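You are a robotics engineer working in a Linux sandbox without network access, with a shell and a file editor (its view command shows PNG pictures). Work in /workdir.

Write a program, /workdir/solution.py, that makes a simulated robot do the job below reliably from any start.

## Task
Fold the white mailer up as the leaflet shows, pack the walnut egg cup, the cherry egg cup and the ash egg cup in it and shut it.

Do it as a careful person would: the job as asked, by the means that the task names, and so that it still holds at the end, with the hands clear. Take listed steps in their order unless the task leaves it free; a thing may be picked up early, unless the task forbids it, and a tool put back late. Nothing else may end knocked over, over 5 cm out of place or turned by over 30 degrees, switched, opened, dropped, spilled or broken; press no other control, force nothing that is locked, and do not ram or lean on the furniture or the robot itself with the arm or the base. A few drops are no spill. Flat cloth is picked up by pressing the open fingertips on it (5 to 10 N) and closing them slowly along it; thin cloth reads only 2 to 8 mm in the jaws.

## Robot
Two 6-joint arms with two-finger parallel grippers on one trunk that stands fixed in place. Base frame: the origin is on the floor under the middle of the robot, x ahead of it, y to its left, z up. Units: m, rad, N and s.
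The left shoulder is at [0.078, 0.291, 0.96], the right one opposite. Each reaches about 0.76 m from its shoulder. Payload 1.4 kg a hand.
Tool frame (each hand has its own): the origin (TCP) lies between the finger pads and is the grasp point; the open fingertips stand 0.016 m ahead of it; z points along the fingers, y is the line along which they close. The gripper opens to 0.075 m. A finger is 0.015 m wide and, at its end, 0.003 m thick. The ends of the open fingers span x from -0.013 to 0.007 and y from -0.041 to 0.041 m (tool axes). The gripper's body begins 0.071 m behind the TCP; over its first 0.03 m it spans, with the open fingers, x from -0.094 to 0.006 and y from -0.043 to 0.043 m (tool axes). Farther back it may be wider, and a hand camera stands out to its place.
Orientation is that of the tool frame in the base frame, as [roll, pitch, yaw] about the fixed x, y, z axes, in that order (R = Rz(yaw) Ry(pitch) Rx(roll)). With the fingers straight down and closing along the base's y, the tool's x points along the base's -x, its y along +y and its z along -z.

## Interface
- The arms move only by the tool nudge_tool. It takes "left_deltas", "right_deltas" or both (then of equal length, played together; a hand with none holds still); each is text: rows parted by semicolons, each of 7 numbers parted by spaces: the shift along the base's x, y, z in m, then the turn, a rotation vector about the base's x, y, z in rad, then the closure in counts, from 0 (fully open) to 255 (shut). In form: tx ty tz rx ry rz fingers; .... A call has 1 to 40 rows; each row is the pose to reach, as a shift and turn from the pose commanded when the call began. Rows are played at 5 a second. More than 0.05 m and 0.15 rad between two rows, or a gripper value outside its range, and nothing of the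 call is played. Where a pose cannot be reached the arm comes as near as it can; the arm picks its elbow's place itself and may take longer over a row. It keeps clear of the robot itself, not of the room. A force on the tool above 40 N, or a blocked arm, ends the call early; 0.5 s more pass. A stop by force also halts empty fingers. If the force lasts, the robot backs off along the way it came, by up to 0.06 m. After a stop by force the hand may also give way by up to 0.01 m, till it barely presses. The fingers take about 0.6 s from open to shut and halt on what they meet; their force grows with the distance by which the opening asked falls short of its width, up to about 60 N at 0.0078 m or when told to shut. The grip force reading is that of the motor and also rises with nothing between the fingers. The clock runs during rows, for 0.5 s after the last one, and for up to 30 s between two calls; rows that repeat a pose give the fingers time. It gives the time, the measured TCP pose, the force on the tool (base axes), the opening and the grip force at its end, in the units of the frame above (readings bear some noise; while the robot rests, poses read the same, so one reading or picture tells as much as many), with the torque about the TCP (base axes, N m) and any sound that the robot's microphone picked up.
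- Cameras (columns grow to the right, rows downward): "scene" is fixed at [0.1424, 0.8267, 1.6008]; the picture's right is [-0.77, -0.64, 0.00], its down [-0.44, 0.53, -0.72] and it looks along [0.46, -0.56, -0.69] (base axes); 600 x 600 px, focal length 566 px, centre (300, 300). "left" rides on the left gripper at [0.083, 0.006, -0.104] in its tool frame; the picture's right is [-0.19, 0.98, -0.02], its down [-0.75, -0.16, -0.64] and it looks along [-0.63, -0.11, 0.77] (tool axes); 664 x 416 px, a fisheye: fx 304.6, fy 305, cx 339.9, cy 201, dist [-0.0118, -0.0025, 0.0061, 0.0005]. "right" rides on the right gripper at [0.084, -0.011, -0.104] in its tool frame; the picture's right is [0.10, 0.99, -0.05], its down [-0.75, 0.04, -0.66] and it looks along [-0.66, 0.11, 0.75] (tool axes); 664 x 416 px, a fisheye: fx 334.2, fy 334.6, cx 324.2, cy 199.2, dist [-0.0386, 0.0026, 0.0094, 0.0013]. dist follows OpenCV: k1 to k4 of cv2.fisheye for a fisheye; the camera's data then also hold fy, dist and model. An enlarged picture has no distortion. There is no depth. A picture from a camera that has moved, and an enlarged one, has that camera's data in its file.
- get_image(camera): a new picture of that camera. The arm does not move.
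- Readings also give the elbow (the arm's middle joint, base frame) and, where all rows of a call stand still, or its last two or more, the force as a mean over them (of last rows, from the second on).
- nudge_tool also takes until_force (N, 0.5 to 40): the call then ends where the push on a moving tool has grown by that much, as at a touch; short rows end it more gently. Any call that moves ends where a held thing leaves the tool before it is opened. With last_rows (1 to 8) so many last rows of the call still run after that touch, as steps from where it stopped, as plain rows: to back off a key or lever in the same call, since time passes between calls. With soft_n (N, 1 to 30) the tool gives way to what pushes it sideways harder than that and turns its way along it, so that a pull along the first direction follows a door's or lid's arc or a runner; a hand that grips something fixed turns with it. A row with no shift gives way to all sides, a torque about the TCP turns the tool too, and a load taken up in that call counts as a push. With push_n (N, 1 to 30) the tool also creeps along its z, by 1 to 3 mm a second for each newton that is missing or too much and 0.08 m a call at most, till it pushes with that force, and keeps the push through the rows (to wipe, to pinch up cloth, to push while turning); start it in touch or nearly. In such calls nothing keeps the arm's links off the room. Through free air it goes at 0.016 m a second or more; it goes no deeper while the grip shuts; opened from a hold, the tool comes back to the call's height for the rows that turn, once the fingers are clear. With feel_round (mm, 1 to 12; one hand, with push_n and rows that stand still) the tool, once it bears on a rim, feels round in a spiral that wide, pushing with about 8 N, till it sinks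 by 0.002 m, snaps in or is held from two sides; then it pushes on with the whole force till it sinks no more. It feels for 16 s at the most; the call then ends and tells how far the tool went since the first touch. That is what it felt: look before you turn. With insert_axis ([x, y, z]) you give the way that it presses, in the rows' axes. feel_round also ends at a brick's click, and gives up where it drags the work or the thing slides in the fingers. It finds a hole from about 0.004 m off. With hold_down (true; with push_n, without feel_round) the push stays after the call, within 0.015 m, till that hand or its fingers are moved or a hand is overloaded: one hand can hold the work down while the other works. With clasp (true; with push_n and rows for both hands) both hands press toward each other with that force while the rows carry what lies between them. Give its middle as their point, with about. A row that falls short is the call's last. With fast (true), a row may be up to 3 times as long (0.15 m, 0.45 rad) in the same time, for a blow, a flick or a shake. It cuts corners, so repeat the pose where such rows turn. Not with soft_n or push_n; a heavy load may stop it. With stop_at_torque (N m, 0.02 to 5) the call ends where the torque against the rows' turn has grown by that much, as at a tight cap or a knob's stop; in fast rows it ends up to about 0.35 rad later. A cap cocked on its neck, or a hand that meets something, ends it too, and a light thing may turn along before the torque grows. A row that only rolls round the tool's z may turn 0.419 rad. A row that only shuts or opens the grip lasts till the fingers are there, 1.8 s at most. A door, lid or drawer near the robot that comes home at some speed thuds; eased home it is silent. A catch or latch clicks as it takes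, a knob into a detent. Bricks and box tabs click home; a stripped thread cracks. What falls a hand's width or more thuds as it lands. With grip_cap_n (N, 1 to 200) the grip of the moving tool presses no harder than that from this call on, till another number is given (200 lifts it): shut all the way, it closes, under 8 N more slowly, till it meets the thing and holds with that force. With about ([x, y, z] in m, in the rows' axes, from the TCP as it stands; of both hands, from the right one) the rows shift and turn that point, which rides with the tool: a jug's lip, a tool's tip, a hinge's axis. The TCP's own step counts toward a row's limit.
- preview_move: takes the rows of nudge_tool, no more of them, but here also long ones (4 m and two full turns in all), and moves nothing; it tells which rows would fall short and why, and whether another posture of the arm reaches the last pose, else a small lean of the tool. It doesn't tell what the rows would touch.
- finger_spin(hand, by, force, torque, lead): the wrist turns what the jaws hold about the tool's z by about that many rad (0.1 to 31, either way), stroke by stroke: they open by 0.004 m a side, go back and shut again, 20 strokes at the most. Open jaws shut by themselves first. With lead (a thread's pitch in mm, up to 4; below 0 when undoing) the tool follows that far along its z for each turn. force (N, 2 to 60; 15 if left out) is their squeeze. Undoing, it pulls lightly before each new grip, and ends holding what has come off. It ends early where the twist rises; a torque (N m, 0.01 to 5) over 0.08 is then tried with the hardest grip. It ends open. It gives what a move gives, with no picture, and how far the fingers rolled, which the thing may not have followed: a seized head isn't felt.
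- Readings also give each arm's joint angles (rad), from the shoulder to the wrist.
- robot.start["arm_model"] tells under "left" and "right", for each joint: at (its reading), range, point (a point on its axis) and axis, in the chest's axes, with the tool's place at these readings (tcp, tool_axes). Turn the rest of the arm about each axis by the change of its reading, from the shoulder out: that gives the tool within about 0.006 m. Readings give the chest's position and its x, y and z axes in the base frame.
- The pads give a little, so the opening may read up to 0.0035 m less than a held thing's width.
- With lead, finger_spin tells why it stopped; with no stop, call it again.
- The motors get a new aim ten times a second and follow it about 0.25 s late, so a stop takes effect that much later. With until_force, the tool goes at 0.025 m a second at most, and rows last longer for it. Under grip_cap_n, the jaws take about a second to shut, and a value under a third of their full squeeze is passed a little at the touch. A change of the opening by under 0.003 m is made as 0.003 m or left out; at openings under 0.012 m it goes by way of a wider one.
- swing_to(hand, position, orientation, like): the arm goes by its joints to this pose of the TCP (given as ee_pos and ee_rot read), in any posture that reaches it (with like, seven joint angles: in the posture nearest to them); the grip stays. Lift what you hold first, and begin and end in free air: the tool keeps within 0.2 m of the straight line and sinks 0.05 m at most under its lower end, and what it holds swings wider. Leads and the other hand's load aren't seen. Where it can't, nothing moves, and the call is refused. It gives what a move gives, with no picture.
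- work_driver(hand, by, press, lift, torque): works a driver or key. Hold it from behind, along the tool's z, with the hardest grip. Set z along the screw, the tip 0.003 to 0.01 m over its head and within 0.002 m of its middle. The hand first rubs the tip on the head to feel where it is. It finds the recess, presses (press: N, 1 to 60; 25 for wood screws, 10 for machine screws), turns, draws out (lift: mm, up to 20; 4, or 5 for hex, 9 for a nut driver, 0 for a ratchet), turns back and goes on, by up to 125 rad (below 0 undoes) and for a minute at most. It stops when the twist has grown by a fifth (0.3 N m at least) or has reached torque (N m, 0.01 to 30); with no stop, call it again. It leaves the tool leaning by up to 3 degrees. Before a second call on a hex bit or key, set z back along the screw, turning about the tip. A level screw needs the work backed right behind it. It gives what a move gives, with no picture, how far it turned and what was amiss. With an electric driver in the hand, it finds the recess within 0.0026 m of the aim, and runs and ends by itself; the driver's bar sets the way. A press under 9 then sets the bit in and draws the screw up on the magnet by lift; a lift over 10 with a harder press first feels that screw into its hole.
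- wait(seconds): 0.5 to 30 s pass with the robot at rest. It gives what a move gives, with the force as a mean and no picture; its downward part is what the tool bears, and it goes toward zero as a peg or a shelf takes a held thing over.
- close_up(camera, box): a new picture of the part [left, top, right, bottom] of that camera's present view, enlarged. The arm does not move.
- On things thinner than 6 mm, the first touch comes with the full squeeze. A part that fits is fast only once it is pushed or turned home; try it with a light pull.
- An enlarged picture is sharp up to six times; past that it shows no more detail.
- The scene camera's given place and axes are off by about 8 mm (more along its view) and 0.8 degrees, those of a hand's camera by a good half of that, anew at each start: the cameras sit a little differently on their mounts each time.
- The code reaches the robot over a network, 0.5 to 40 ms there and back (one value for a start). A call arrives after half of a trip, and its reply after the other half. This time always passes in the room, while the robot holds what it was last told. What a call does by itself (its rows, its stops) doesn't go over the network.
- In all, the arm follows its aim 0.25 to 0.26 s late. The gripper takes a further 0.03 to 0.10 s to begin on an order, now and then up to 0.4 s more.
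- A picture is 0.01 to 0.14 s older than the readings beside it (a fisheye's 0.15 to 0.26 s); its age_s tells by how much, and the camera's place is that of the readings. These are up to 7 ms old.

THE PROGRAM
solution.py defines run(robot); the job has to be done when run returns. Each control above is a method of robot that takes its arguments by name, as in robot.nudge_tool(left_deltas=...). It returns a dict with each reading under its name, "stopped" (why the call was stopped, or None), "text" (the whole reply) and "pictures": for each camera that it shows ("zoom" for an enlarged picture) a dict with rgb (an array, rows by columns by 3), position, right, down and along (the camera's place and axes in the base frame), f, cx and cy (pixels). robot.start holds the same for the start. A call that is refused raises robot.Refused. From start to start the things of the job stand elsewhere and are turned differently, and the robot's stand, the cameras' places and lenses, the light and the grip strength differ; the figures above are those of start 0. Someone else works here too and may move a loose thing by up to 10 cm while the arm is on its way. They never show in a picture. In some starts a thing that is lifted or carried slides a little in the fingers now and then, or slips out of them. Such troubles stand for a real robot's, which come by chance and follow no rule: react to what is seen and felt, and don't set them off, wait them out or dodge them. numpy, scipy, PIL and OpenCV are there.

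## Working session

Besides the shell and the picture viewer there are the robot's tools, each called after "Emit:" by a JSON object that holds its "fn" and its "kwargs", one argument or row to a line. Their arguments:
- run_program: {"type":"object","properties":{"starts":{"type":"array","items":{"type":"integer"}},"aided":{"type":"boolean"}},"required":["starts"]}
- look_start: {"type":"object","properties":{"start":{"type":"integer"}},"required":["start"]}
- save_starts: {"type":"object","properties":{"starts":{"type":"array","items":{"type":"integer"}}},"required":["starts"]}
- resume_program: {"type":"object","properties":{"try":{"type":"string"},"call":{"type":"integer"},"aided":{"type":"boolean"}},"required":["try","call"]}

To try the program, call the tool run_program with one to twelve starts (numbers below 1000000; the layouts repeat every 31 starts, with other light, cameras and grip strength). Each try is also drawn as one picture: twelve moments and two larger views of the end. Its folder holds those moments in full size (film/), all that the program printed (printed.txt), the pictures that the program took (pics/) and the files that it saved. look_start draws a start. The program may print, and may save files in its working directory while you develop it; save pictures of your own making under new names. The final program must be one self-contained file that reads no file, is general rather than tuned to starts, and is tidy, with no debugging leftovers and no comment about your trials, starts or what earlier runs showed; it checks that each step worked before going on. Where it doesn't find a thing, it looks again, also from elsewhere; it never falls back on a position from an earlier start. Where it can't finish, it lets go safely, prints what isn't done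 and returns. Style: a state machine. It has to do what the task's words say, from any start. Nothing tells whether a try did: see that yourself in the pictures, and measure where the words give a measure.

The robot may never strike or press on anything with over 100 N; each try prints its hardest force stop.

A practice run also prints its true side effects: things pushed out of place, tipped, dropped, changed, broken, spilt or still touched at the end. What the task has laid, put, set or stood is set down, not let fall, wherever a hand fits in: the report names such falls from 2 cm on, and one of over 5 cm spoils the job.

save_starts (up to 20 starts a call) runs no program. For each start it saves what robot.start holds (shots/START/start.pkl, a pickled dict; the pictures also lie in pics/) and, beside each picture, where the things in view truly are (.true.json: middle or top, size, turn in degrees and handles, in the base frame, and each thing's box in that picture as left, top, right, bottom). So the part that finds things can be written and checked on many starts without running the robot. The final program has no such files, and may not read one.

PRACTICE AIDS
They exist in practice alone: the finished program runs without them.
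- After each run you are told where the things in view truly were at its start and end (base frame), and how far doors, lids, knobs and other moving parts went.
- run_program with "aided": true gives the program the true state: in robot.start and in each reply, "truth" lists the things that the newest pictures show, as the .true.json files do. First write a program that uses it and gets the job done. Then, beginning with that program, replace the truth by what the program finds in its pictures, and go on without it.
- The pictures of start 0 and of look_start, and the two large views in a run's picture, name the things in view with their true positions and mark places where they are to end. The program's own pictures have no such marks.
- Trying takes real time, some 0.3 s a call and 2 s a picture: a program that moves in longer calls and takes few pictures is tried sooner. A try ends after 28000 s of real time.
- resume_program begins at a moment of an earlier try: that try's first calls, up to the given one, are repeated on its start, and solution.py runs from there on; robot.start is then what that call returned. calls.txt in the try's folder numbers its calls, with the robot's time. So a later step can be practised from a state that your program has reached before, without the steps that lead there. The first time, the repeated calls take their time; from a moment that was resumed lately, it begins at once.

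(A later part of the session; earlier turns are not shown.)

```bash
cd /workdir && cat src/60_hands.py src/65_moves.py
```

```text
# ---------------------------------------------------------------- what the hands can do

Key = namedtuple("Key", "way mailer touching")
Plan = namedtuple("Plan", "margin option q swept")
Task = namedtuple("Task", "side motion options brace holds roll during", defaults=(None, (), 0, slice(None)))
Team = namedtuple("Team", "margin work held")


def leaning(toward, degrees, camera):
    """Tool axes with the fingers down, the hand leaning toward one side and its camera on another."""
    return turn(np.cross(Z, unit(toward)), degrees) @ axes(-Z, camera)


def attitude(side, toward, lean, camera):
    """The same in the mailer's axes, for either side: bearings count from outward (0) by the front (90)."""
    outward, sense = X * SIGN[side], -SIGN[side]
    return leaning(turn(Z, sense * toward) @ outward, lean, turn(Z, sense * camera) @ outward)


def tip_at(point, r, tip=TIP):
    return pose(point - r @ tip, r)


def withdrawn(key, distance):
    return key._replace(way=Way(key.way.pose @ pose(-distance * Z), key.way.gap, pace=15))


def moving(crease):
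    return [name for name, carried in zip(NAMES, CARRIED[crease]) if carried]


def backed(mailer, name, spot, r, finger=0):
    """The shut hand (axes r), or one finger of it, with its tip behind a spot of a panel and just touching it."""
    placed = mailer.placement(name)
    tool = tip_at(apply(placed, [spot[0], spot[1], 0]), r)
    skin = np.where(FINGER_SKIN * Y * finger < 0, 0, FINGER_SKIN)
    skin = apply(invert(placed) @ tool, skin)
    under = panel_at(skin)
    return shifted(tool, -skin[under == NAMES.index(name), 2].max(initial=0) * placed[:3, 2])


def caged(mailer, name, spot, r, slack=0.0):
    """The jaws round a folded crease: one fingertip on a spot of the flap, the other finger behind its parent."""
    parent = PANELS[name].parent
    across = r[:, 1] @ mailer.placement(parent)[:3, 2]
    tool = backed(mailer, name, spot, r, np.sign(across))
    face = apply(invert(mailer.placement(parent)) @ tool, FINGER_SKIN * [1, 0, 1])
    over = (panel_at(face) == NAMES.index(parent)) | (FINGER_SKIN[:, 2] == TIP[2])
    gap = np.clip(face[over, 2].max() / abs(across) + slack, 0, OPEN)
    return Key(Way(tool @ pose(-np.sign(across) * gap / 2 * Y), gap, pace=5), mailer, moving(parent))


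class Hands(Rig):
    """Plans motions for one or both hands, holds the mailer and moves it about."""
    ENOUGH, TIGHT = 8.0, -3.0

    def rate(self, side, keys, option=None):
        """How much room an arm has all through a motion; None if it can't make it."""
        arm, margin, swept, first = self.arms[side], 99.0, [], None
        for way, mailer, touching in keys:
            q = self.posture(side, way.pose)
            if q is None:
                return None
            loaded = q + arm.give(q, np.array(way.force, float))
            if (loaded < arm.chain.limits[:, 0]).any() or (loaded > arm.chain.limits[:, 1]).any():
                return None
            first = q if first is None else first
            balls = arm.chain.balls(q, way.gap)
            card = self.mailer.gap(balls) if q is first else mailer.gap(balls, touching)
            margin = min(margin, card, self.room(balls) - 4, self.elbow_room(arm.nominal.balls(loaded, way.gap)))
            if way.force[2] < -3:
                margin = min(margin, self.bench.depth(apply(way.pose, TIP)) - 3)
            sunk = balls[balls[:, 2] < self.mailer.frame[2, 3] - 3]
            margin = (-self.bench.depth(sunk) - sunk[:, 3] - 5).min(initial=margin)
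            swept.append(balls)
            if margin < self.TIGHT:
                return None
        return Plan(margin, option, first, np.array(swept))

    def plans(self, side, motion, options, others=None, count=1):
        """The first options under which a motion has room enough, else the roomiest."""
        found = []
        for option in options:
            plan = self.rate(side, motion(*option), option)
            if plan and others is not None:
                plan = plan._replace(margin=min(plan.margin, ball_gap(np.vstack(plan.swept), others) - 10))
            found += [plan] if plan else []
            if sum(p.margin >= self.ENOUGH for p in found) >= count:
                break
        return sorted(found, key=lambda p: -min(p.margin, self.ENOUGH))[:count]

    def park(self, side):
        """Takes a hand aside, where its arm hides least of the mailer from the scene camera."""
        self.let_go(side)
        arm, view = self.arms[side], View(self.first_pictures["scene"])

        def shown(q):
            view.put(view.given, arm.chain.balls(q, OPEN))
            return view.shows(place(self.mailer.placements(), EDGE_PANEL, EDGE_POINT)).mean().round(1)

        spots = [np.array([x, -SIGN[side] * 550, 1000]) for x in ((240, 80) if side == "left" else (240,))]
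        q = max((arm.nominal.guess(pose(spot, axes(-Z, arm.chain.points[0] - spot))) for spot in spots), key=shown)
        if np.abs(q - arm.q).max() > 0.1:
            self.travel(side, q, arm.gap)

    def vantage(self, side, target, worth, ranges=(190, 330), count=25):
        """Takes a hand to where worth(view, q) is highest among random views of a target."""
        self.let_go(side)
        arm, found = self.arms[side], []
        other = self.arms[OTHER[side]].balls()
        view, home = View(self.first_pictures[side]), (arm.chain.points[0] - target) * [1, 1, 0]
        for _ in range(2500):
            lean, roll = self.random.normal(0, 75, 2)
            r = leaning(turn(Z, lean) @ home, self.random.uniform(0, 60), turn(Z, roll) @ home)
            sight = r @ arm.mount[:3, :3] @ unit([self.random.uniform(-0.4, 0.4), self.random.uniform(-0.35, 0), 1])
            tool = tip_at(target - self.random.uniform(*ranges) * sight, r, arm.mount[:3, 3])
            q = self.posture(side, tool) if tool[2, 3] > self.mailer.frame[2, 3] + 75 + self.caution else None
            if q is None:
                continue
            balls = arm.chain.balls(q, OPEN)
            if min(self.room(balls), min(self.mailer.gap(balls), ball_gap(balls, other) - 10) - self.caution) > 15:
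                view.put(tool @ arm.mount, np.vstack([balls, other]))
                found.append((worth(view, q), q))
                if len(found) == count:
                    break
        if not found:
            raise Trouble(f"the {side} hand finds no place to look from")
        self.travel(side, max(found, key=lambda entry: entry[0])[1], OPEN)

    def inspect(self, side, *names):
        """Lets go and looks at the mailer from where its place and some creases show best."""
        arm = self.arms[side]
        names = [name for name in set(names).union(*self.rivals) if not name.endswith(("top", "inner"))]

        def worth(view, q):
            pivot = arm.chain.forward(q)[0][:3, 3]
            fit = Fit(view, self.mailer, pivot, np.diag([25] * 3 + [0.0004] * 3), self.doubt)
            edges = Outline(view, self.mailer)
            weight = np.where(edges.free, 0.6, 0.3) * np.minimum(edges.facing / 0.45, 1) ** 3
            jacobian = fit.jacobian(edges) * weight[:, None]
            doubt = np.degrees(np.sqrt(np.diag(np.linalg.inv(jacobian.T @ jacobian + fit.prior))[5:]))
            return (min(edges.free.sum(), 300) / 100 - sum(np.log(0.6 + doubt[NAMES.index(name)]) for name in names)
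                    - 0.15 * np.linalg.norm(q - arm.q))

        for attempt, clear in enumerate((0.83, 0.78, 0.74, 0.7, 0.6)):
            for name in filter(self.loose, NAMES[1:]):
                self.doubt[name] = max(self.doubt[name], min(4 * attempt, 9))
            self.doubt.update({name: max(self.doubt[name], 4) for name in names})
            self.vantage(side, apply(self.mailer.frame, [0, 20, 40]), worth, (250, 370))
            fit = self.locate(side)
            known = self.mailer.angles["lid"] > 80 or all(self.doubt[name] < 2.5 + attempt for name in names)
            if fit and fit.found.mean() > clear and known:
                self.rivals = []
                return
            if not fit:
                self.park(OTHER[side])
                self.locate("scene")
        raise Trouble("the mailer doesn't look as it should")

    def follow(self, side, keys, **options):
        """Plays keys; where the jaws shut, it makes sure that they hold the card before going on."""
        shut = next((k + 1 for k in range(1, len(keys)) if keys[k - 1].way.gap and not keys[k].way.gap), None)
        if not self.move(side, *(key.way for key in keys[:shut]), **options):
            raise Trouble(f"the {side} hand was stopped")
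        if shut:
            self.check_pinch(side)
            self.follow(side, keys[shut:], **options)

    def check_pinch(self, side):
        if self.arms[side].opening < 0.3 * CARD:
            raise Trouble(f"no card is in the {side} jaws")

    def approach(self, side, q, gap):
        """Takes a hand to the start of a motion and makes sure that the mailer is still where it was."""
        frame = self.mailer.frame
        self.travel(side, q, gap)
        self.settle(side)
        if not any(self.locate(camera) for camera in (side, OTHER[side], "scene")):
            raise Trouble("the mailer isn't to be seen where it was")
        if np.linalg.norm(difference(self.mailer.frame, frame) * [1, 1, 1, 150, 150, 150]) > 25:
            raise Trouble("the mailer has moved")

    def hold(self, side, brace, plan):
        self.let_go(side)
        self.approach(side, plan.q, brace(side, *plan.option)[0].way.gap)
        keys = brace(side, *plan.option)
        self.holding[side] = plan.option, keys[0].way.gap, 48
        self.follow(side, keys)
        changed = keys[-1].mailer.angles.items() - self.mailer.angles.items()
        self.expect({name: min(angle, 90) for name, angle in changed}, 3)

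    def let_go(self, side):
        """A hand that is at the card eases off, opens and draws back."""
        if side in self.holding:
            arm, (_, gap, reach) = self.arms[side], self.holding.pop(side)
            tool, gap = arm.tool(), max(gap, arm.gap)
            outs = [shifted(tool, share * reach * unit(up * Z - tool[:3, 2]))
                    for share in (1, 0.6) for up in (0, 0.7, 3)]
            out = next((out for out in outs if self.posture(side, out, 0.01) is not None), tool)
            self.move(side, *(Way(tool, width) for width in np.linspace(arm.gap, gap, 3)),
                      Way(shifted(tool, 0.3 * (out - tool)[:3, 3]), gap), Way(out, gap, pace=15), grip_cap_n=200)

    def rolling(self, side, tool, degrees):
        """Where a holding hand goes to lift the other hand's side of the mailer."""
        return Way(self.mailer.rolled(OTHER[side], degrees).frame @ invert(self.mailer.frame) @ tool)

    def arrange(self, task):
        """The roomiest plans for a task's working and holding hand."""
        helper, best = OTHER[task.side], Team(-99, None, None)
        kept = self.holding.get(helper, [None])[0]
        for work in self.plans(task.side, task.motion, task.options, count=3 if task.brace else 1):
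            if not task.brace:
                return Team(work.margin, work, None)
            states = [key.mailer for key in task.motion(*work.option)[task.during]]

            def holding(*option):
                keys = task.brace(helper, *option)
                way, mailer, touching = keys[-1]
                mine = {name: a for name, a in mailer.angles.items() if a != self.mailer.angles[name]}
                keys += [Key(self.rolling(helper, way.pose, task.roll), mailer.rolled(task.side, task.roll), touching)]
                return keys + [Key(way, mailer.folded(state.angles | mine), touching) for state in states[::-2]]

            holds = sorted(task.holds, key=lambda option: option != kept)
            for held in self.plans(helper, holding, holds, np.vstack(work.swept[task.during])):
                if min(work.margin, held.margin) > best.margin:
                    best = Team(min(work.margin, held.margin), work, held)
            if best.margin >= min(self.ENOUGH, work.margin):
                break
        return best

    def later_hold(self, task):
        """The plan for the holding hand once the working hand has begun."""
        held = self.arrange(task._replace(options=self.holding[task.side][:1])).held
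        if not held:
            raise Trouble("no hand can hold the mailer")
        return held

    def prepare(self, task, gap=0, reach=48):
        """One hand takes hold, the other goes to its start; gives its keys.

        Afterwards that hand will let go by opening to gap and drawing back by reach."""
        side, helper = task.side, OTHER[task.side]
        margin, work, held = self.arrange(task)
        if margin < self.TIGHT:
            raise Trouble("the arms have no room")
        self.let_go(side)
        if not held:
            if helper in self.holding or ball_gap(self.arms[helper].balls(), np.vstack(work.swept)) < 40:
                self.park(helper)
        elif self.holding.get(helper, [None])[0] != held.option:
            if ball_gap(self.arms[side].balls(), np.vstack(held.swept)) < 40:
                self.park(side)
            self.hold(helper, task.brace, held)
        self.approach(side, work.q, task.motion(*work.option)[0].way.gap)
        self.holding[side] = work.option, gap, reach
        return task.motion(*work.option)


class Moves(Hands):
    """The motions that fold the mailer, each as a list of keys."""

    def pressing(self, side, spot, toward, lean, camera):
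        """The shut fingertips press on a spot of the flat card."""
        r = attitude(side, toward, lean, camera)
        corner = TIP + X * 6 * np.clip(-8 * r[2, 0], -1, 1)
        tool = self.mailer.frame @ tip_at([SIGN[side] * spot[0], spot[1], CARD], r, corner)
        ways = [Way(shifted(tool, Z * 70), pace=25), Way(shifted(tool, Z * 10), pace=15), Way(tool, pace=5),
                Way(tool, force=-18 * Z)]
        return [Key(way, self.mailer, ()) for way in ways]

    def dragging(self, side, frames, spot, lean):
        """The shut fingertips press on the flat card and slide it through the frames; they creep ahead on it."""
        points = np.array([apply(frame, [*spot, CARD]) for frame in frames])
        home = (self.arms[side].chain.points[0] - points[0]) * [1, 1, 0]
        r = leaning(home if lean > 35 else -SIGN[side] * Y, lean, home)
        tool = tip_at(points[0], r, TIP + X * 6 * np.clip(-8 * r[2, 0], -1, 1))
        ways = [Way(shifted(tool, Z * 60), pace=25), Way(shifted(tool, Z * 8), pace=15), Way(tool, pace=4),
                Way(tool, force=-6.5 * Z)]
        for step in np.diff(points, axis=0):
            pull = 3.6 * step / max(np.linalg.norm(step), 4)
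            ways.append(Way(shifted(ways[-1].pose, 1.15 * step), force=pull - 6.5 * Z))
        return [Key(way, self.mailer, ()) for way in ways]

    def pinching(self, side, name, states, spot, heading, flip):
        """The jaws pass round a panel, shut and lead it through the states; the grip is given as for the right side."""
        s = SIGN[side]
        along = turn(Z, 90 + s * (heading - 90)) @ X
        middle = 2 * CARD if name.endswith("outer") else CARD / 2
        grip = tip_at([s * spot[0], spot[1], middle], axes(along, s * flip * np.cross(Z, along)))
        tools = [state.placement(name) @ grip for state in states]
        tools[0] = about(apply(tools[0], TIP), rotvec(np.cross(tools[0][:3, 1], tools[1][:3, 1]))) @ tools[0]
        ways = [Way(tools[0] @ pose(-45 * Z), 36, pace=15), Way(tools[0], 36), Way(tools[0], 14), *map(Way, tools)]
        touching = moving(name) + [PANELS[name].parent] + [other for other in NAMES if other.endswith("ear")]
        return [Key(way, state, touching) for way, state in zip(ways, states[:1] * 3 + states)]

    def clamping(self, side, name, angles, spot, heading, flip, down):
        """The jaws pinch an upright panel, set some creases by it and bear down."""
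        keys = self.pinching(side, name, [self.mailer, self.mailer.folded(angles)], spot, heading, flip)
        return keys + [keys[-1]._replace(way=keys[-1].way._replace(force=-down * Z))]

    def forking(self, x, toward, tilt, lean, goal):
        """One open finger reaches under the overhanging front wall and folds it up."""
        r = turn(X, lean) @ leaning(toward * X, tilt, toward * X)
        corner = TIP + [6 * np.sign(tilt), -OPEN / 2 * np.sign(r[1, 1]), 0]
        frame, panel, down = self.mailer.frame, PANELS["front"], turn(X, lean) @ -Z

        def key(angle, push=0.0, lift=1.2, off=(0, 0, 0), pace=5):
            out, depth = turn(panel.axis, angle) @ panel.out, np.interp(angle, [0, 45], [OPEN * down[1], 9])
            point = panel.at + x * X + WALL * out + depth * (down if angle < 90 - lean else -out) + off
            force = lift * np.cross(panel.axis, out) - push * out
            return Key(Way(frame @ tip_at(point, r, corner), OPEN, frame[:3, :3] @ force, pace),
                       self.mailer.folded({"front": angle}), moving("front"))

        return [key(0, 0, 0, [0, -10, 40], 15), key(0, 0, -2.5, [0, -10, 0]), key(0, 5, -2.5),
                key(15, 4.5), key(30, 3.5), key(45, 2.5), key(65, 1), key(90), key(goal),
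                key(70, 0, 0, [0, -3, 3]), key(70, 0, 0, [0, -6, 50], 12)]

    def sweeping(self, crease, spot, angles, first, last):
        """The shut fingers push a panel round its crease, while the hand turns from one attitude to another."""
        keys = []
        for share, angle in zip(np.linspace(0, 1, len(angles)), angles):
            state = self.mailer.folded({crease: angle})
            r = self.mailer.frame[:3, :3] @ rotvec(share * logrot(last @ first.T)) @ first
            tool = backed(state, crease, spot, r)
            over_edge = np.interp(self.bench.depth(apply(tool, TIP)), [15, 35], [8, 0])
            sunk = self.mailer.frame[2, 3] + CARD + over_edge - apply(tool, FINGER_SKIN)[:, 2].min()
            keys.append(Key(Way(shifted(tool, max(sunk, 0) * Z), pace=6), state, [crease]))
        return [Key(Way(keys[0].way.pose @ pose(-65 * Z), pace=15), self.mailer, ())] + keys

    def swinging(self, side, spot, heading, first, middle, last):
        """The jaws pinch a wing of the rolled blank and swing the back wall over by it."""
        name, now = side + " wing", self.mailer.angles["back"]
        states = [self.mailer.rolled(side, 12).folded({name: first}) if now < 20 else self.mailer] * 2
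        for back, lid in ((20, 0), (55, -12), (85, -22), (110, -32), (130, -42), (150, -52), (82, -15)):
            wing = np.interp(back, [20, 60, 105], [max(12, first), middle, last])
            states.append(self.mailer.folded({"back": back, "lid": lid, name: wing}) if now < back else self.mailer)
        keys = self.pinching(side, name, states, spot, heading, 1)
        for k, key in enumerate(keys[6:-1], 6):
            force = key.mailer.placement("back")[:3, 2] * key.mailer.angles["back"] / 50
            keys[k] = key._replace(way=key.way._replace(force=force))
        return [withdrawn(keys[0], 25)._replace(mailer=self.mailer)] + keys + [withdrawn(keys[-1], 48)]

    def sprung(self, side):
        """Whether a side flap has been rolled in before."""
        return self.mailer.angles[side + " top"] + self.mailer.angles[side + " inner"] > 50

    def wiping(self, side, tilt):
        """The fingers scoop up a side flap; one keeps the outer wall upright, the other rolls the inner wall in.

        Each row has a fingertip's place, the hand's lean, the gap, two forces and the two walls' angles."""
        s, keys = SIGN[side], []
        names = [f"{side} {part}" for part in ("outer", "top", "inner", "front ear", "back ear")]
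        flat = [(235, 80, 55, 0, 0, 0, 0, 0), (222, 30, 55, 0, 0, 0, 0, 0), (183, 32, 55, 0, 0, 0, 20, 0),
                (174, 42, 55, 0, 0, 0, 28, 0), (158, 60, 45, 10, 0, 0, 45, 0), (128, 90, 30, 48, 0, 0, 68, 4),
                (88, 96, 30, 48, 0.5, 0, 85, 10), (60, 83, 30, 52, 1, 1, 90, 25), (48, 57, 30, 54, 0, 1.5, 90, 45),
                (59, 29, 15, 38, 0, 1.5, 90, 67), (68, 18, 0, 28, 0, 2, 90, 80), (70, 6, 0, 26, 0, 2, 90, 82)]
        sprung = [(125, 125, 50, 75, 0, 0, 45, 45), (95, 88, 50, 75, 0, 0, 45, 45), (68, 88, 48, 75, 0.5, 0, 50, 50),
                  (31, 84, 35, 75, 1.5, 0, 88, 55), (46, 52, 15, 48, 1.5, 0, 90, 58), (53, 32, 0, 40, 1.5, 0.3, 90, 67),
                  (65, 18, 0, 28, 1, 1, 90, 80), (70, 6, 0, 26, 0, 2, 90, 82)]
        for x, z, lean, gap, inward, down, outer, inner in sprung if self.sprung(side) else flat:
            r = turn(Y, s * lean) @ attitude(side, 90, tilt, 90)
            tool = self.mailer.frame @ tip_at([s * x, -5, z], r, TIP + [6, -gap / 2 * np.sign(r[0, 1]) * s, 0])
            way = Way(tool, gap, self.mailer.frame[:3, :3] @ [-s * inward, 0, -down], 5)
            keys.append(Key(way, self.mailer.folded(dict(zip(names, (outer, inner, inner)))), names))
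        return keys

    def straddling(self, side, tilt):
        """The jaws come down over a doubled wall."""
        key = self.wiping(side, tilt)[-1]
        return [withdrawn(key, 85), key._replace(way=Way(shifted(key.way.pose, 20 * Z), key.way.gap)), key]

    def seating(self, side, lean, tilt, y=0):
        """The flank of the shut fingers presses on the inner edge of a doubled wall's top."""
        r = turn(Y, SIGN[side] * lean) @ attitude(side, 90, tilt, 90)
        tool = self.mailer.frame @ tip_at([SIGN[side] * 85.5, y, 56.5], r, np.array([-4, -5 * np.sign(r[2, 1]), -1]))
        ways = [Way(shifted(tool, 45 * Z)), Way(shifted(tool, 6 * Z))]
        ways += [Way(tool, force=-force * Z, pace=3) for force in (4, 9)]
        return [Key(way, self.mailer, [*side_wall(side), side + " front ear", side + " back ear"]) for way in ways]

    def twisting(self, side, name, path, spot, heading):
        """The jaws pinch a flap of the lid and lead it along a path of lid and flap angles."""
        least = min(self.mailer.angles[name], 60)
        states = [self.mailer.folded({"lid": lid, name: max(flap, least)}) for lid, flap in path]
        keys = self.pinching(side, name, [self.mailer] + states, spot, heading, 1)
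        return keys + [withdrawn(keys[-1], 48)]

    def squeezing(self, side, goal, heading, lean, flip):
        """The jaws squeeze a wing toward the lid."""
        name, s = side + " wing", SIGN[side]
        along, now = turn(Z, 90 + s * (heading - 90)) @ X, self.mailer.angles[name]
        r = self.mailer.placement("lid")[:3, :3] @ turn(Y, s * lean) @ axes(along, s * flip * np.cross(Z, along))
        steps = [(now - 20, 22), (now, 18), (max(now, 90), 14), (125, 8), (goal, 0), (120, 8), (90, 20)]
        keys = [caged(self.mailer.folded({name: angle}), name, (s * 116, 185), r, slack) for angle, slack in steps]
        return [withdrawn(keys[0], 30)] + keys + [withdrawn(keys[-1], 50)]

    def astride(self, side, tilt, name, table):
        """The jaws astride the tuck flap's crease, one fingertip on a spot of the lid or the flap.

        Each row has the lid's and the flap's angle, the hand's lean, that spot, the gap and two forces."""
        keys = []
        for lid, tuck, lean, spot, gap, inward, down in table:
            state, r = self.mailer.folded({"lid": lid, "tuck": tuck}), turn(X, lean) @ attitude(side, 0, tilt, 0)
            finger = np.sign(r[1, 1]) * (1 if name == "lid" else -1)
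            tool = backed(state, name, (0, spot), state.frame[:3, :3] @ r, finger) @ pose(-finger * gap / 2 * Y)
            keys.append(Key(Way(tool, gap, -inward * state.placement("lid")[:3, 1] - down * Z, 4), state, NAMES))
        return keys

    def catching(self, side, tilt, back):
        """A fingertip, leaning forward so that it bites, folds the tuck flap in; the other swings behind the lid."""
        lid, tuck = self.mailer.angles["lid"], self.mailer.angles["tuck"]
        keys = self.astride(side, tilt, "tuck", [
            (lid, tuck - 15, lid + 39, 264, 47, 0, 0), (lid, tuck, lid + 39, 264, 47, 0, 0),
            (lid + 3, 80, lid + 39, 264, 47, 1.5, 0), (lid + 7, 100, lid + 39, 263, 47, 1.5, 0),
            (-20, 101, back, 261, 47, 1.3, 0), (-16, 108, back, 258, 40, 1.3, 0), (-8, 116, -30, 257, 36, 1.5, 0),
            (5, 118, -25, 256, 36, 2, 0)])
        return [withdrawn(keys[0], 30)] + keys

    def shutting(self, side, tilt):
        """The jaws lead the caught flap in behind the front wall and open; the rear finger pushes the lid home."""
        return self.astride(side, tilt, "lid", [
            (22, 118, -8, 197, 36, 2, 0), (38, 118, 8, 197, 36, 2, 0), (50, 118, 20, 197, 36, 1, 0),
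            (64, 118, 34, 197, 36, 0, 0), (77, 118, 47, 197, 36, 0, 0), (77, 110, 35, 197, 39, 0, 0.5),
            (77, 100, 22, 197, 43, 0, 1), (77, 100, 12, 197, 48, 0, 1), (79, 100, 12, 197, 61, 0, 1),
            (90, 90, 12, 197, 61, 0, 1), (90, 90, 12, 197, 61, 0, 6)])

    def releasing(self, side, tilt):
        """The jaws lead the lid back to where it rests and open."""
        return self.astride(side, tilt, "lid", [(22, 118, 0, 197, 45, 0, 0), (10, 80, 15, 197, OPEN, 0, 0)])

    def gripping(self, foot, roll, lean, gap):
        """The open jaws come down round a cup."""
        toward = turn(Z, roll) @ X
        tool = tip_at(foot + CUP_GRIP * Z, leaning(toward, lean, toward), PAD)
        ways = [Way(shifted(tool, up * Z), gap, pace=pace) for up, pace in ((70, 15), (30, 10), (0, 6))]
        return [Key(way, self.mailer, ()) for way in ways]
```

```bash
cd /workdir && cat dev/lib.py dev/t.py dev/full.py mk.sh sum.sh tmp/ed.py; ls -d runs/099* runs/100* runs/093* runs/082*
```

```text
"""offline access to the modules in src/"""
import sys, json, pickle, glob, os, re
open('/tmp/all_src.py', 'w').write("".join(open(_f).read() for _f in sorted(glob.glob('/workdir/src/*.py'))))
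exec(compile(open('/tmp/all_src.py').read(), '/tmp/all_src.py', 'exec'))
np.set_printoptions(precision=2, suppress=True, linewidth=200)
def picture(f):
    f = f.replace('.png', '')
    c = json.load(open(f + '.json'))
    c['rgb'] = cv2.imread(f + '.png')[:, :, ::-1].copy()
    return c
def reading(r, s): return pose(np.array(r[s + '_ee_pos']) * 1000, Rotation.from_euler('xyz', r[s + '_ee_rot']).as_matrix())
def draw(view, mailer, scale=1, reach=3):
    im = cv2.resize(view.rgb[:, :, ::-1].astype(np.uint8), None, fx=scale, fy=scale, interpolation=cv2.INTER_CUBIC)
    o = Outline(view, mailer)
    if len(o.index):
        d, w = o.measure(reach)
        for p, dd, ww in zip(o.pixel, d, w):
            cv2.circle(im, tuple(np.round(((p + .5) * scale - .5) * 8).astype(int)), 8, (0, 200, 0) if ww > .5 and abs(dd) < 1.5 else (0, 0, 255), -1, cv2.LINE_AA, 3)
    return im
def grid(ims, cols, out='/workdir/tmp/m.png'):
    h = max(i.shape[0] for i in ims); w = max(i.shape[1] for i in ims)
    rows = -(-len(ims) // cols)
    m = np.zeros((rows * h, cols * w, 3), np.uint8)
    for k, i in enumerate(ims):
        m[k // cols * h:k // cols * h + i.shape[0], k % cols * w:k % cols * w + i.shape[1]] = i
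    cv2.imwrite(out, m)
def load_state(f):
    src = open('/workdir/dev/dbg.py').read(); ns = globals()
    exec(src[src.index('def thaw('):src.index('def mark(')], ns)
    d = pickle.load(open(f, 'rb'))
    return ns['thaw'](Job, None, d.get('state', d))
LONG = {"front": "front wall", "back": "back wall", "lid": "lid", "tuck": "tuck flap"}
for _s in SIDES: LONG.update({_s + " front ear": _s + " front ear", _s + " back ear": _s + " back ear", _s + " outer": _s + " outer wall", _s + " top": _s + " wall top", _s + " inner": _s + " inner wall", _s + " wing": _s + " lid wing"})
def short(n): return n if " " not in n else "".join(w[0] for w in n.split())
def unpack(d):
    v = View.__new__(View); v.__dict__.update(d); v.rgb = v.rgb.astype(np.float32)
    v.soft = cv2.GaussianBlur(v.rgb, (0, 0), 0.6); v.pale = cv2.GaussianBlur(0.7 * v.rgb[..., 2] + 0.3 * v.rgb[..., 1], (0, 0), 0.6); return v
def case(f):
    d = pickle.load(open(f, 'rb')); g = load_state(f)
    true = {n: d['truth'][LONG[n]]['now'] for n in NAMES[1:] if LONG[n] in d['truth'] and d['age'][LONG[n]] <= 1}
    return g, d['camera'], unpack(d['view']), true, d['truth'].get('white mailer')
def label(im, t): cv2.putText(im, t, (4, 14), 0, 0.5, (0, 255, 255), 1, cv2.LINE_AA); return im
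_src = open('/workdir/dev/dbg.py').read(); exec(_src[_src.index('def why('):_src.index('def snap(')]); exec(_src[_src.index('def fr(f)'):_src.index('def _spy(cls')])
def last_state(d): return load_state(max(glob.glob(d + '/state_*.pkl'), key=os.path.getmtime))
def experiment(g):
    global G; G = g
    side = "right"
    def show(t): tell(g, t + " " + ang(g, "right outer", "right top", "right inner", "back"), side)
    keys = g.begin(g.straddle_task(side), 70, 80)
    low = keys[-1].way.pose
    tool = shifted(low, 20 * Z)
    g.move(side, keys[0].way, Way(tool, 26)); show("in")
    for gap in (12, 8.5):
        g.move(side, *[Way(tool, gap)] * 4)
    g.move(side, *[Way(tool)] * 4, grip_cap_n=5); show("shut")
    for f in (14, 17, 20, 22, 24):
        g.move(side, Way(shifted(tool, -f * 0.5 * Z), force=-f * Z, pace=4)); show(f"f{f}")
    g.let_go(side); show("free")
#!/bin/bash
# ./mk.sh dev/eN.py [runs/X/state_N.pkl]  -> solution.py with the debug harness
cd /workdir; cat src/*.py dev/dbg.py "$1" > solution.py
if [ -n "$2" ]; then python3 -c "
import sys,base64,zlib,re
f=sys.argv[1]; print('RESUME = (%s, %r)'%(re.search(r'state_(\d+)',f)[1],base64.b64encode(zlib.compress(open(f,'rb').read())).decode()))" $2 >> solution.py; else echo "RESUME = None" >> solution.py; fi
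python3 -m py_compile solution.py
#!/bin/bash
cd /workdir; date; for d in runs/$1_start*; do echo "== $d"; grep -a "MARK\|PRINT\|Error" $d/out.txt | cut -c1-80 | sed 's/=== MARK//; s/t=0 //; s/ call//; s/PRINT//; /end/!s/real=[0-9]* //; s/fold_//' | tr '\n' ';'; echo; done
def sub(f, a, b):
    import glob
    f = glob.glob(f'/workdir/src/{f}*')[0] if isinstance(f, int) else f
    s = open(f).read(); assert s.count(a) == 1, (f, a, s.count(a)); open(f, 'w').write(s.replace(a, b, 1))
def cut(f, a, b, new):
    import glob
    f = glob.glob(f'/workdir/src/{f}*')[0] if isinstance(f, int) else f
    s = open(f).read(); i = s.index(a); j = s.index(b, i + 1) if b else len(s); open(f, 'w').write(s[:i] + new + s[j:])
runs/082_start100
runs/082_start101
runs/082_start105
runs/082_start106
runs/082_start107
runs/082_start93
runs/082_start94
runs/082_start95
runs/082_start96
runs/082_start97
runs/082_start98
runs/082_start99
runs/093_start104
runs/093_start136
runs/093_start32
runs/093_start34
runs/093_start47
runs/093_start48
runs/093_start49
runs/093_start50
runs/093_start51
runs/093_start52
runs/093_start53
runs/093_start54
runs/099_start136
runs/099_start34
runs/099_start37
runs/099_start39
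runs/099_start40
runs/099_start44
runs/099_start51
runs/099_start67
runs/099_start69
runs/099_start72
runs/099_start77
runs/099_start79
runs/100_start1200
runs/100_start24
runs/100_start25
runs/100_start26
runs/100_start27
runs/100_start271828
runs/100_start28
runs/100_start29
runs/100_start30
runs/100_start31415
runs/100_start500
runs/100_start7760
```

```bash
cd /workdir && cat src/50_rig.py
```

```text
# ---------------------------------------------------------------- the robot

class Trouble(Exception):
    """A step did not work out."""


Way = namedtuple("Way", "pose gap force pace", defaults=(0.0, (0, 0, 0), 8.0))
TOUCHED = (3, 1.5), (12, 6), (45, 12)


class Belief:
    """A Kalman filter over the arms' errors, the scene camera's error and the mailer's place (x, y, z, yaw)."""
    PARTS = {"left": slice(0, 54), "right": slice(54, 108), "scene": slice(108, 114), "mailer": slice(114, 118)}
    PASSING = np.array([0.004, 0.002, 0.002, 0.004, 0.004, 0.004])

    def __init__(self):
        def twists(shift, angle):
            return [shift] * 3 + [angle] * 3
        arm = [0.044] * 6 + list(self.PASSING) + twists(5.5, 0.011) + twists(1.1, 0.005) * 5 + twists(1.5, 0.006)
        self.mean = np.zeros(118)
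        self.cover = np.diag(np.square(arm * 2 + twists(18, 0.014) + [60, 60, 60, 0.06]))

    def __getitem__(self, part):
        return self.mean[self.PARTS[part]]

    def frame(self):
        return pose(self["mailer"][:3], rotvec(Z * self["mailer"][3]))

    def put(self, frame):
        self["mailer"][:] = [*frame[:3, 3], np.arctan2(frame[1, 0], frame[0, 0])]

    def loosen(self, shift, degrees):
        part = self.PARTS["mailer"]
        self.cover[part, part] += np.diag([shift, shift, 0, np.radians(degrees)]) ** 2

    def travelled(self, side, distance):
        """An arm's passing errors are forgotten as its joints move."""
        index = self.PARTS[side].start + np.arange(6, 12)
        kept = np.exp(-distance / 0.3)
        self.mean[index] *= kept
        self.cover[index] *= kept
        self.cover[:, index] *= kept
        self.cover[index, index] += (1 - kept ** 2) * self.PASSING ** 2

    def expect(self, camera, sensitivity, pivot, held=False):
        """How the state moves a camera against the mailer, and the spread of that motion."""
        model = np.zeros((6, len(self.mean)))
        model[:, self.PARTS[camera]] = sensitivity
        model[:, self.PARTS["mailer"]] = -lever(np.eye(3), self["mailer"][:3], pivot)[:, [0, 1, 2, 5]]
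        rocking = lever(np.eye(3), self["mailer"][:3], pivot) * [0.5, 0.5, 0.5, 0.004, 0.004, 0.002]
        rocking[:, 2:5] *= 4 if held else 1
        return model, model @ self.cover @ model.T + rocking @ rocking.T

    def update(self, model, spread, step, cover):
        gain = self.cover @ model.T @ np.linalg.inv(spread)
        self.mean += gain @ step
        self.cover -= gain @ (spread - cover) @ gain.T
        self.cover = (self.cover + self.cover.T) / 2


class Arm:
    """One arm's readings, its last command and its calibrated kinematics."""
    STIFFNESS = np.array([80, 80, 80, 10, 10, 10]) * 1000.0
    FRICTION = np.array([0.0025, 0.0055, 0.004, 0.0035, 0.004, 0.004])

    def __init__(self, start, side):
        self.side = side
        self.nominal = self.chain = Chain(start, side)
        self.take(start)
        self.mount = invert(self.read) @ View(start["pictures"][side]).given
        self.sent, self.aim, self.seen_at = self.read, self.q, self.q
        self.sag, self.drag, self.push = np.zeros(6), np.zeros(6), np.zeros(3)
        self.gap, self.lost, self.laden = OPEN, False, False

    def take(self, reply):
        turned = Rotation.from_euler("xyz", reply[self.side + "_ee_rot"]).as_matrix()
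        self.read = pose(np.array(reply[self.side + "_ee_pos"]) * 1000, turned)
        self.joints = list(reply[self.side + "_joint angles"])
        self.q = np.array(self.joints)[Chain.JOINTS]
        self.opening = reply[self.side + "_opening"] * 1000
        self.force = np.array(reply[self.side + "_contact_force"])

    def lose_track(self, pushing):
        """A call was cut short: the command is guessed from where the arm stands."""
        self.aim, self.push, self.lost = self.q, self.push * pushing, True
        self.sent = self.nominal.forward(self.q + self.give(self.q, self.push))[0]

    def tool(self):
        return self.chain.forward(self.q)[0]

    def aimed(self):
        return self.chain.forward(self.aim)[0]

    def astray(self):
        return np.linalg.norm(apply(self.tool(), TIP) - apply(self.aimed(), TIP))

    def balls(self, q=None, gap=None):
        """Balls that cover the arm and a cup in its jaws."""
        q, gap = (self.q, self.opening) if q is None else (q, gap)
        balls = self.chain.balls(q, gap)
        if not self.laden:
            return balls
        return np.vstack([balls, CUP_BALLS + [*apply(self.chain.forward(q)[0], PAD) - CUP_GRIP * Z, 0]])

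    def give(self, q, push):
        """How far the soft joints yield while the fingertips push with a force."""
        tool, jacobian, _ = self.chain.forward(q)
        return jacobian.T @ np.r_[push, np.cross(tool[:3, :3] @ TIP, push)] / self.STIFFNESS

    def rows(self, ways, each=0):
        """Joint angles, gap and fingertip force, five times a second, on straight lines through the ways."""
        rows, q, last, gap, push = [], self.aim, self.aimed(), self.gap, self.push
        for way in ways:
            step, more = difference(way.pose, last), np.array(way.force) - push
            size = np.linalg.norm(step[:3]) + 3 * np.linalg.norm(more)
            count = each or int(np.ceil(max(size / way.pace, np.linalg.norm(step[3:]) / min(0.1, way.pace / 70), 1)))
            for k in range(1, count + 1):
                q, miss = self.chain.inverse(moved(last, step * k / count), q)
                if miss > 6:
                    raise Trouble(f"the {self.side} arm can't reach")
                rows.append((q, way.gap, push + more * k / count))
            rows += rows[-1:] * (4 if gap and not way.gap else 0)
            last, gap, push = way.pose, way.gap, np.array(way.force, float)
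        return rows

    def order(self, rows):
        """The rows as text, allowing for the joints' give, friction and sag."""
        lines, origin, last = [], self.sent, self.sent
        for q, self.gap, self.push in rows:
            load = self.give(q, self.push)
            self.drag = np.clip(self.drag + (q - self.aim) / 2, -self.FRICTION, self.FRICTION)
            self.aim = q
            ordered = np.clip(q + load + self.drag + self.sag, *self.chain.limits.T)
            step = difference(self.nominal.forward(ordered)[0], last)
            last = moved(last, step / max(1, np.linalg.norm(step[:3]) / 49, np.linalg.norm(step[3:]) / 0.145))
            step = difference(last, origin) * [0.001, 0.001, 0.001, 1, 1, 1]
            lines.append(" ".join(f"{v:.5f}" for v in step) + f" {int(round(255 * (1 - self.gap / OPEN)))}")
        self.sent = last
        return ";".join(lines)


class Rig:
    """Moves the arms, takes pictures and keeps track of the mailer."""

    def __init__(self, robot):
        self.robot = robot
        self.arms = {side: Arm(robot.start, side) for side in SIDES}
        self.belief = Belief()
        self.mailer = None
        self.doubt, self.rivals = dict.fromkeys(NAMES[1:], 0.3), []
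        self.bench, self.cups, self.packed, self.album = None, [], [], []
        self.heard = ""
        self.first_pictures = robot.start["pictures"]
        self.random = np.random.default_rng(1)
        self.holding, self.seated = {}, set()
        self.caution = 45.0

    def play(self, rows, **options):
        """Plays rows for one or both arms; tells whether they all ran. Card may slide out of the jaws meanwhile."""
        count, first = max(map(len, rows.values())), 0
        while first < count:
            orders = {side + "_deltas": self.arms[side].order((part + part[-1:] * count)[first:min(first + 40, count)])
                      for side, part in rows.items()}
            reply = self.note(self.robot.nudge_tool(**orders, **options))
            for side in rows:
                if reply["stopped"] or side + " hand out of reach" in reply["text"]:
                    self.arms[side].lose_track(pushing=not reply["stopped"])
            slid = re.search(r"row (\d+).*held thing left", reply["text"])
            if slid and not any(arm.laden for arm in self.arms.values()):
                first += int(slid[1])
            elif reply["stopped"] or "hand out of reach" in reply["text"]:
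                return False
            else:
                first += 40
        return True

    def note(self, reply):
        self.heard += reply["text"]
        for arm in self.arms.values():
            arm.take(reply)
        return reply

    def wait(self, seconds):
        self.note(self.robot.wait(seconds=seconds))

    def regain_track(self, side):
        """In free air: commands an absolute pose, so that the arm's command is known again."""
        arm = self.arms[side]
        try:
            self.note(self.robot.swing_to(hand=side, position=list(arm.sent[:3, 3] / 1000), like=arm.joints,
                                          orientation=list(Rotation.from_matrix(arm.sent[:3, :3]).as_euler("xyz"))))
            arm.lost = False
        except self.robot.Refused:
            pass

    def move(self, side, *ways, **options):
        return self.play({side: self.arms[side].rows(ways)}, **options)

    def settle(self, side, within=2.2):
        """In free air: learns the arm's sag until it rests where it is aimed."""
        arm = self.arms[side]
        for _ in range(2):
            if arm.astray() < within:
                break
            arm.sag = np.clip(arm.sag + 0.8 * (arm.aim - arm.q), -0.04, 0.04)
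            self.play({side: [(arm.aim, arm.gap, arm.push)]})

    def view(self, camera, picture=None):
        """A new picture, with the camera put where it is believed to be."""
        view = View(picture or self.robot.get_image(camera=camera)["pictures"][camera])
        if camera == "scene":
            where = moved(view.given, self.belief["scene"])
        else:
            arm = self.arms[camera]
            self.belief.travelled(camera, np.linalg.norm(arm.q - arm.seen_at))
            arm.seen_at = arm.q
            self.recalibrate()
            where = arm.tool() @ arm.mount
        view.put(where, np.vstack([self.cup_balls()] + [arm.balls() + [0, 0, 0, 0.6 * self.caution * (side != camera)]
                                                        for side, arm in self.arms.items()]))
        return view

    def recalibrate(self):
        for side, arm in self.arms.items():
            arm.chain = arm.nominal.adjusted(self.belief[side].reshape(9, 6))

    def fit(self, camera, view, slides=((0, 0), (12, 6), (45, 12))):
        """Finds the mailer in a view and learns from it; gives the fit, or None. It may have slid as slides say."""
        if camera == "scene":
            pivot, sensitivity = view.camera[:3, 3], np.eye(6)
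        else:
            arm = self.arms[camera]
            pivot, sensitivity = arm.tool()[:3, 3], arm.chain.sensitivity(arm.q)
        tries = []
        self.expect(self.locked(), LOCKED)
        for slide, rival in itertools.product(slides, [{}] + self.rivals):
            belief = copy.deepcopy(self.belief)
            belief.loosen(*slide)
            model, spread = belief.expect(camera, sensitivity, pivot, bool(self.holding))
            fit = Fit(copy.copy(view), self.mailer.folded(rival), pivot, spread, self.doubt)
            if fit.solve():
                belief.update(model, spread, fit.step, fit.cover[:6, :6])
                tries.append((fit.evidence - 1.5 * slide[1], fit, belief, slide))
            if rival == ([{}] + self.rivals)[-1] and any(entry[1].found.mean() > 0.84 for entry in tries):
                break
        if not tries:
            return None
        _, fit, self.belief, slide = max(tries, key=lambda entry: entry[0])
        self.recalibrate()
        view.camera = self.belief.frame() @ invert(fit.mailer.frame) @ fit.view.camera
        self.mailer = Mailer(self.belief.frame(), fit.mailer.angles)
        if self.caution:
            self.album = self.album * (slide[0] < 20) + [(view, invert(self.mailer.frame) @ view.camera)]
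        else:
            self.bench.height = self.mailer.frame[2, 3]
        self.doubt = dict(zip(NAMES[1:], np.maximum(np.degrees(np.sqrt(np.diag(fit.cover)[6:])), 0.3)))
        return fit

    def look(self, camera):
        return self.fit(camera, self.view(camera))

    def locked(self):
        """The creases that finished side walls hold fast."""
        angles = {"front": 90.0, "back": 90.0} if len(self.seated) == 2 else {}
        for side in self.seated:
            angles |= side_wall(side) | {side + " front ear": 90.0, side + " back ear": 90.0}
        return angles

    def loose(self, name):
        return not (self.mailer.lies(name) or name in self.locked() or self.mailer.angles["lid"] > 80)

    def locate(self, camera):
        """Looks where the mailer is now that it has been touched."""
        self.doubt = {name: np.hypot(doubt, 1.5 if self.loose(name) else 0.2) for name, doubt in self.doubt.items()}
        view = self.view(camera, self.enlarged() if camera == "scene" else None)
        return self.fit(camera, view, TOUCHED)

    def enlarged(self):
        """The part of the scene camera's picture that should show the mailer."""
        view, middle = View(self.first_pictures["scene"]), apply(self.mailer.frame, [0, 50, 30])
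        view.camera = moved(view.given, self.belief["scene"])
        half = view.focal[0] * 290 / np.linalg.norm(middle - view.camera[:3, 3])
        centre = np.clip(view.project(middle), half, len(view.rgb) - half)
        box = [int(v) for v in (*(centre - half), *(centre + half))]
        return self.robot.close_up(camera="scene", box=box)["pictures"]["zoom"]

    def expect(self, angles, doubt):
        self.mailer = self.mailer.folded(angles)
        self.doubt.update(dict.fromkeys(angles, doubt))

    def intend(self, angles, doubt):
        """Notes how the next motion should leave some creases; that it leaves them alone is a rival guess."""
        self.rivals = [{name: self.mailer.angles[name] for name in angles} | rival for rival in self.rivals or [{}]]
        self.expect(angles, doubt)

    def rests_at(self, frame, shift, degrees):
        """The mailer has been moved along the table to about this frame."""
        self.belief.put(pose([*frame[:2, 3], self.mailer.frame[2, 3]], frame[:3, :3]))
        self.belief.loosen(shift, degrees)
        self.mailer = Mailer(self.belief.frame(), self.mailer.angles)

    def elbow_room(self, balls):
        """How far an arm stays from the robot's platform."""
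        return (np.linalg.norm(np.maximum(balls[:, [0, 2]] - PLATFORM, 0), axis=1) - balls[:, 3]).min()

    def room(self, balls):
        """How far an arm stays from the table, the robot's platform and the things around."""
        body = balls[balls[:, 3] > 9]
        gap = (body[:, 2] - body[:, 3]).min() - self.mailer.frame[2, 3]
        return min(gap, self.elbow_room(balls), self.bench.gap(balls) - self.caution, ball_gap(balls, self.cup_balls()))

    def cup_balls(self):
        """Balls round the cups; none once all are safe in the mailer."""
        feet = self.cups + [apply(self.mailer.frame, foot) for foot in self.packed if len(self.packed) < 3]
        return np.reshape([CUP_BALLS + [*foot, 0] for foot in feet], (-1, 4))

    def route(self, side, goal, gap):
        """Rows through free air to the joint angles goal."""
        arm = self.arms[side]
        other = self.arms[OTHER[side]].balls()

        def clearance(q):
            balls = arm.balls(q, max(gap, arm.gap, arm.opening))
            return min(self.room(balls), (balls[:, 2] - balls[:, 3]).min() - self.mailer.frame[2, 3] - 5,
                       ball_gap(balls, other) - 8, self.mailer.gap(balls))

        def line(a, b):
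            count = int(np.ceil(max(np.abs(b - a) @ [17, 15, 13, 9, 7, 5] / 1.4, np.abs(b - a).max() / 0.1, 1)))
            return [a + (b - a) * (k + 1) / count for k in range(count)]

        @functools.cache
        def lifted(end, height, outward):
            q = (arm.aim, goal)[end]
            tool = arm.chain.forward(q)[0]
            back = np.interp(tool[0, 3], [250, 550], [0, 0.6]) * max(height, outward)
            return arm.chain.inverse(shifted(tool, [-back, -SIGN[side] * outward, height]), q, 0.05)[0]

        def free(path, least):
            """Whether a path keeps clear by least; near its ends it need not be much clearer than they are."""
            stops = [arm.aim, *path]
            steps = [*range(3, len(path), 4), *np.arange(0.5, len(path), 0.5)]
            return all(clearance((stops[int(k)] + stops[int(k + 0.5)]) / 2)
                       > min(least, first + 2 * (k - 1), last + 2 * (len(path) - k - 1)) for k in steps)

        first, last = clearance(arm.aim) - 2, clearance(goal) - 2
        if arm.laden:
            with contextlib.suppress(Trouble):
                rows = arm.rows([Way(arm.chain.forward(goal)[0], gap, pace=22)])
                if free([row[0] for row in rows], min(22, first, last)):
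                    return rows
        detours = sorted(itertools.product((0, 50, 110, 180), (0, 80, 180), repeat=2), key=sum)
        for least, (a, b, c, d) in itertools.product((22, 9, min(first - 3, last - 3, 2)), detours):
            stops = [arm.aim, lifted(0, a, b), lifted(1, c, d), goal]
            path = [q for p, n in zip(stops, stops[1:]) if n is goal or np.abs(n - p).max() > 1e-3 for q in line(p, n)]
            if free(path, least):
                return [(q, max(gap, arm.gap * (k < len(path) - 4)), np.zeros(3)) for k, q in enumerate(path)]
        raise Trouble(f"no free way for the {side} arm")

    def travel(self, side, goal, gap):
        """Jaws that are to close do so at once if nothing is between them, else on arriving."""
        arm = self.arms[side]
        jaws = np.vstack([arm.balls(arm.q, width) for width in np.linspace(gap, arm.gap, 5)])
        if gap < arm.gap - 10 and min(self.mailer.gap(jaws), self.room(jaws)) > 10:
            self.play({side: [(arm.aim, gap, arm.push)]})
        for _ in range(2):
            if self.play({side: self.route(side, goal, gap)}):
                if arm.lost or arm.astray() > 9:
                    self.regain_track(side)
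                return
        raise Trouble(f"the {side} arm was stopped on its way")

    def posture(self, side, tool, margin=0.06):
        """Joint angles for a tool pose, well inside the arm's range, or None."""
        arm = self.arms[side]
        near = arm.nominal.guess(tool)
        if np.abs(near - np.clip(near, *arm.chain.limits.T)).max() > 0.2:
            return None
        q, miss = arm.chain.inverse(tool, near, margin)
        return q if miss < 0.5 and q[2] > 0.62 else None
```

```bash
cd /workdir && cmp solution.py tmp/final_v1.py && echo same; cat dev/full.py; sed -n '/def why(/,/def snap(/p' dev/dbg.py; for s in 27 28 31415; do echo == $s; cat runs/100_start$s/printed.txt; done; ls runs/082_start105 | grep state | tr '\n' ' '; ./sum.sh 082 | grep -A1 start105
```

```text
same
def why(g, side, keys, others=None):
    arm = g.arms[side]; out = []
    for way, m, t in keys:
        q = arm.nominal.guess(way.pose); lim = arm.nominal.limits
        sl = np.minimum(q - lim[:, 0], lim[:, 1] - q); sl[2] = min(sl[2], q[2] - .6); p = g.posture(side, way.pose)
        if p is None: out.append(f"j{sl.argmin()}:{np.degrees(sl.min()):.0f}!"); continue
        b = arm.chain.balls(p, way.gap); body = b[b[:, 3] > 9]
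        v = dict(table=(body[:, 2] - body[:, 3]).min() - g.mailer.frame[2, 3], plat=g.elbow_room(b), things=g.bench.gap(b), cups=ball_gap(b, g.cup_balls()), card=m.gap(b, t), arm=ball_gap(b, others) if others is not None else 99)
        n = min(v, key=v.get); out.append(f"{n} {v[n]:.0f}")
    return ", ".join(out)
def snap(g, side, name): cv2.imwrite(name + ".jpg", np.asarray(g.robot.get_image(camera=side)["pictures"][side]["rgb"])[:, :, ::-1])
== 27
clear_cups: no free way for the right arm
pack: no free way for the right arm
pack: no free way for the right arm
pack: no free way for the right arm
pack: no free way for the right arm
pack: no free way for the right arm
The mailer is folded, packed and shut.
== 28
pack: there is no place for the next fold
The mailer is folded, packed and shut.
== 31415
pack: an egg cup isn't where it should be
shut: the lid doesn't follow the jaws
fold_tuck: the arms have no room
fold_tuck: the arms have no room
fold_tuck: the arms have no room
fold_tuck: the arms have no room
fold_tuck: the arms have no room
fold_tuck: the arms have no room
fold_tuck: the arms have no room
fold_tuck: the arms have no room
Not done: fold tuck, pack, shut, check lid, leave
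state_124.pkl state_148.pkl state_159.pkl state_174.pkl state_183.pkl state_192.pkl state_221.pkl state_249.pkl state_271.pkl state_290.pkl state_3.pkl state_307.pkl state_320.pkl state_336.pkl state_34.pkl state_361.pkl state_376.pkl state_389.pkl state_391.pkl state_407.pkl state_410.pkl state_411.pkl state_43.pkl state_52.pkl state_64.pkl state_77.pkl state_90.pkl == runs/082_start105
 survey t=16 3; clear_cups 34; front 64; back 90; ears 124; walls 183; wings 249; tuck 320; pack 336; shut 391; check_lid t=1302 407; leave 410; The mailer is folded, packed and shut.; end 411;
```

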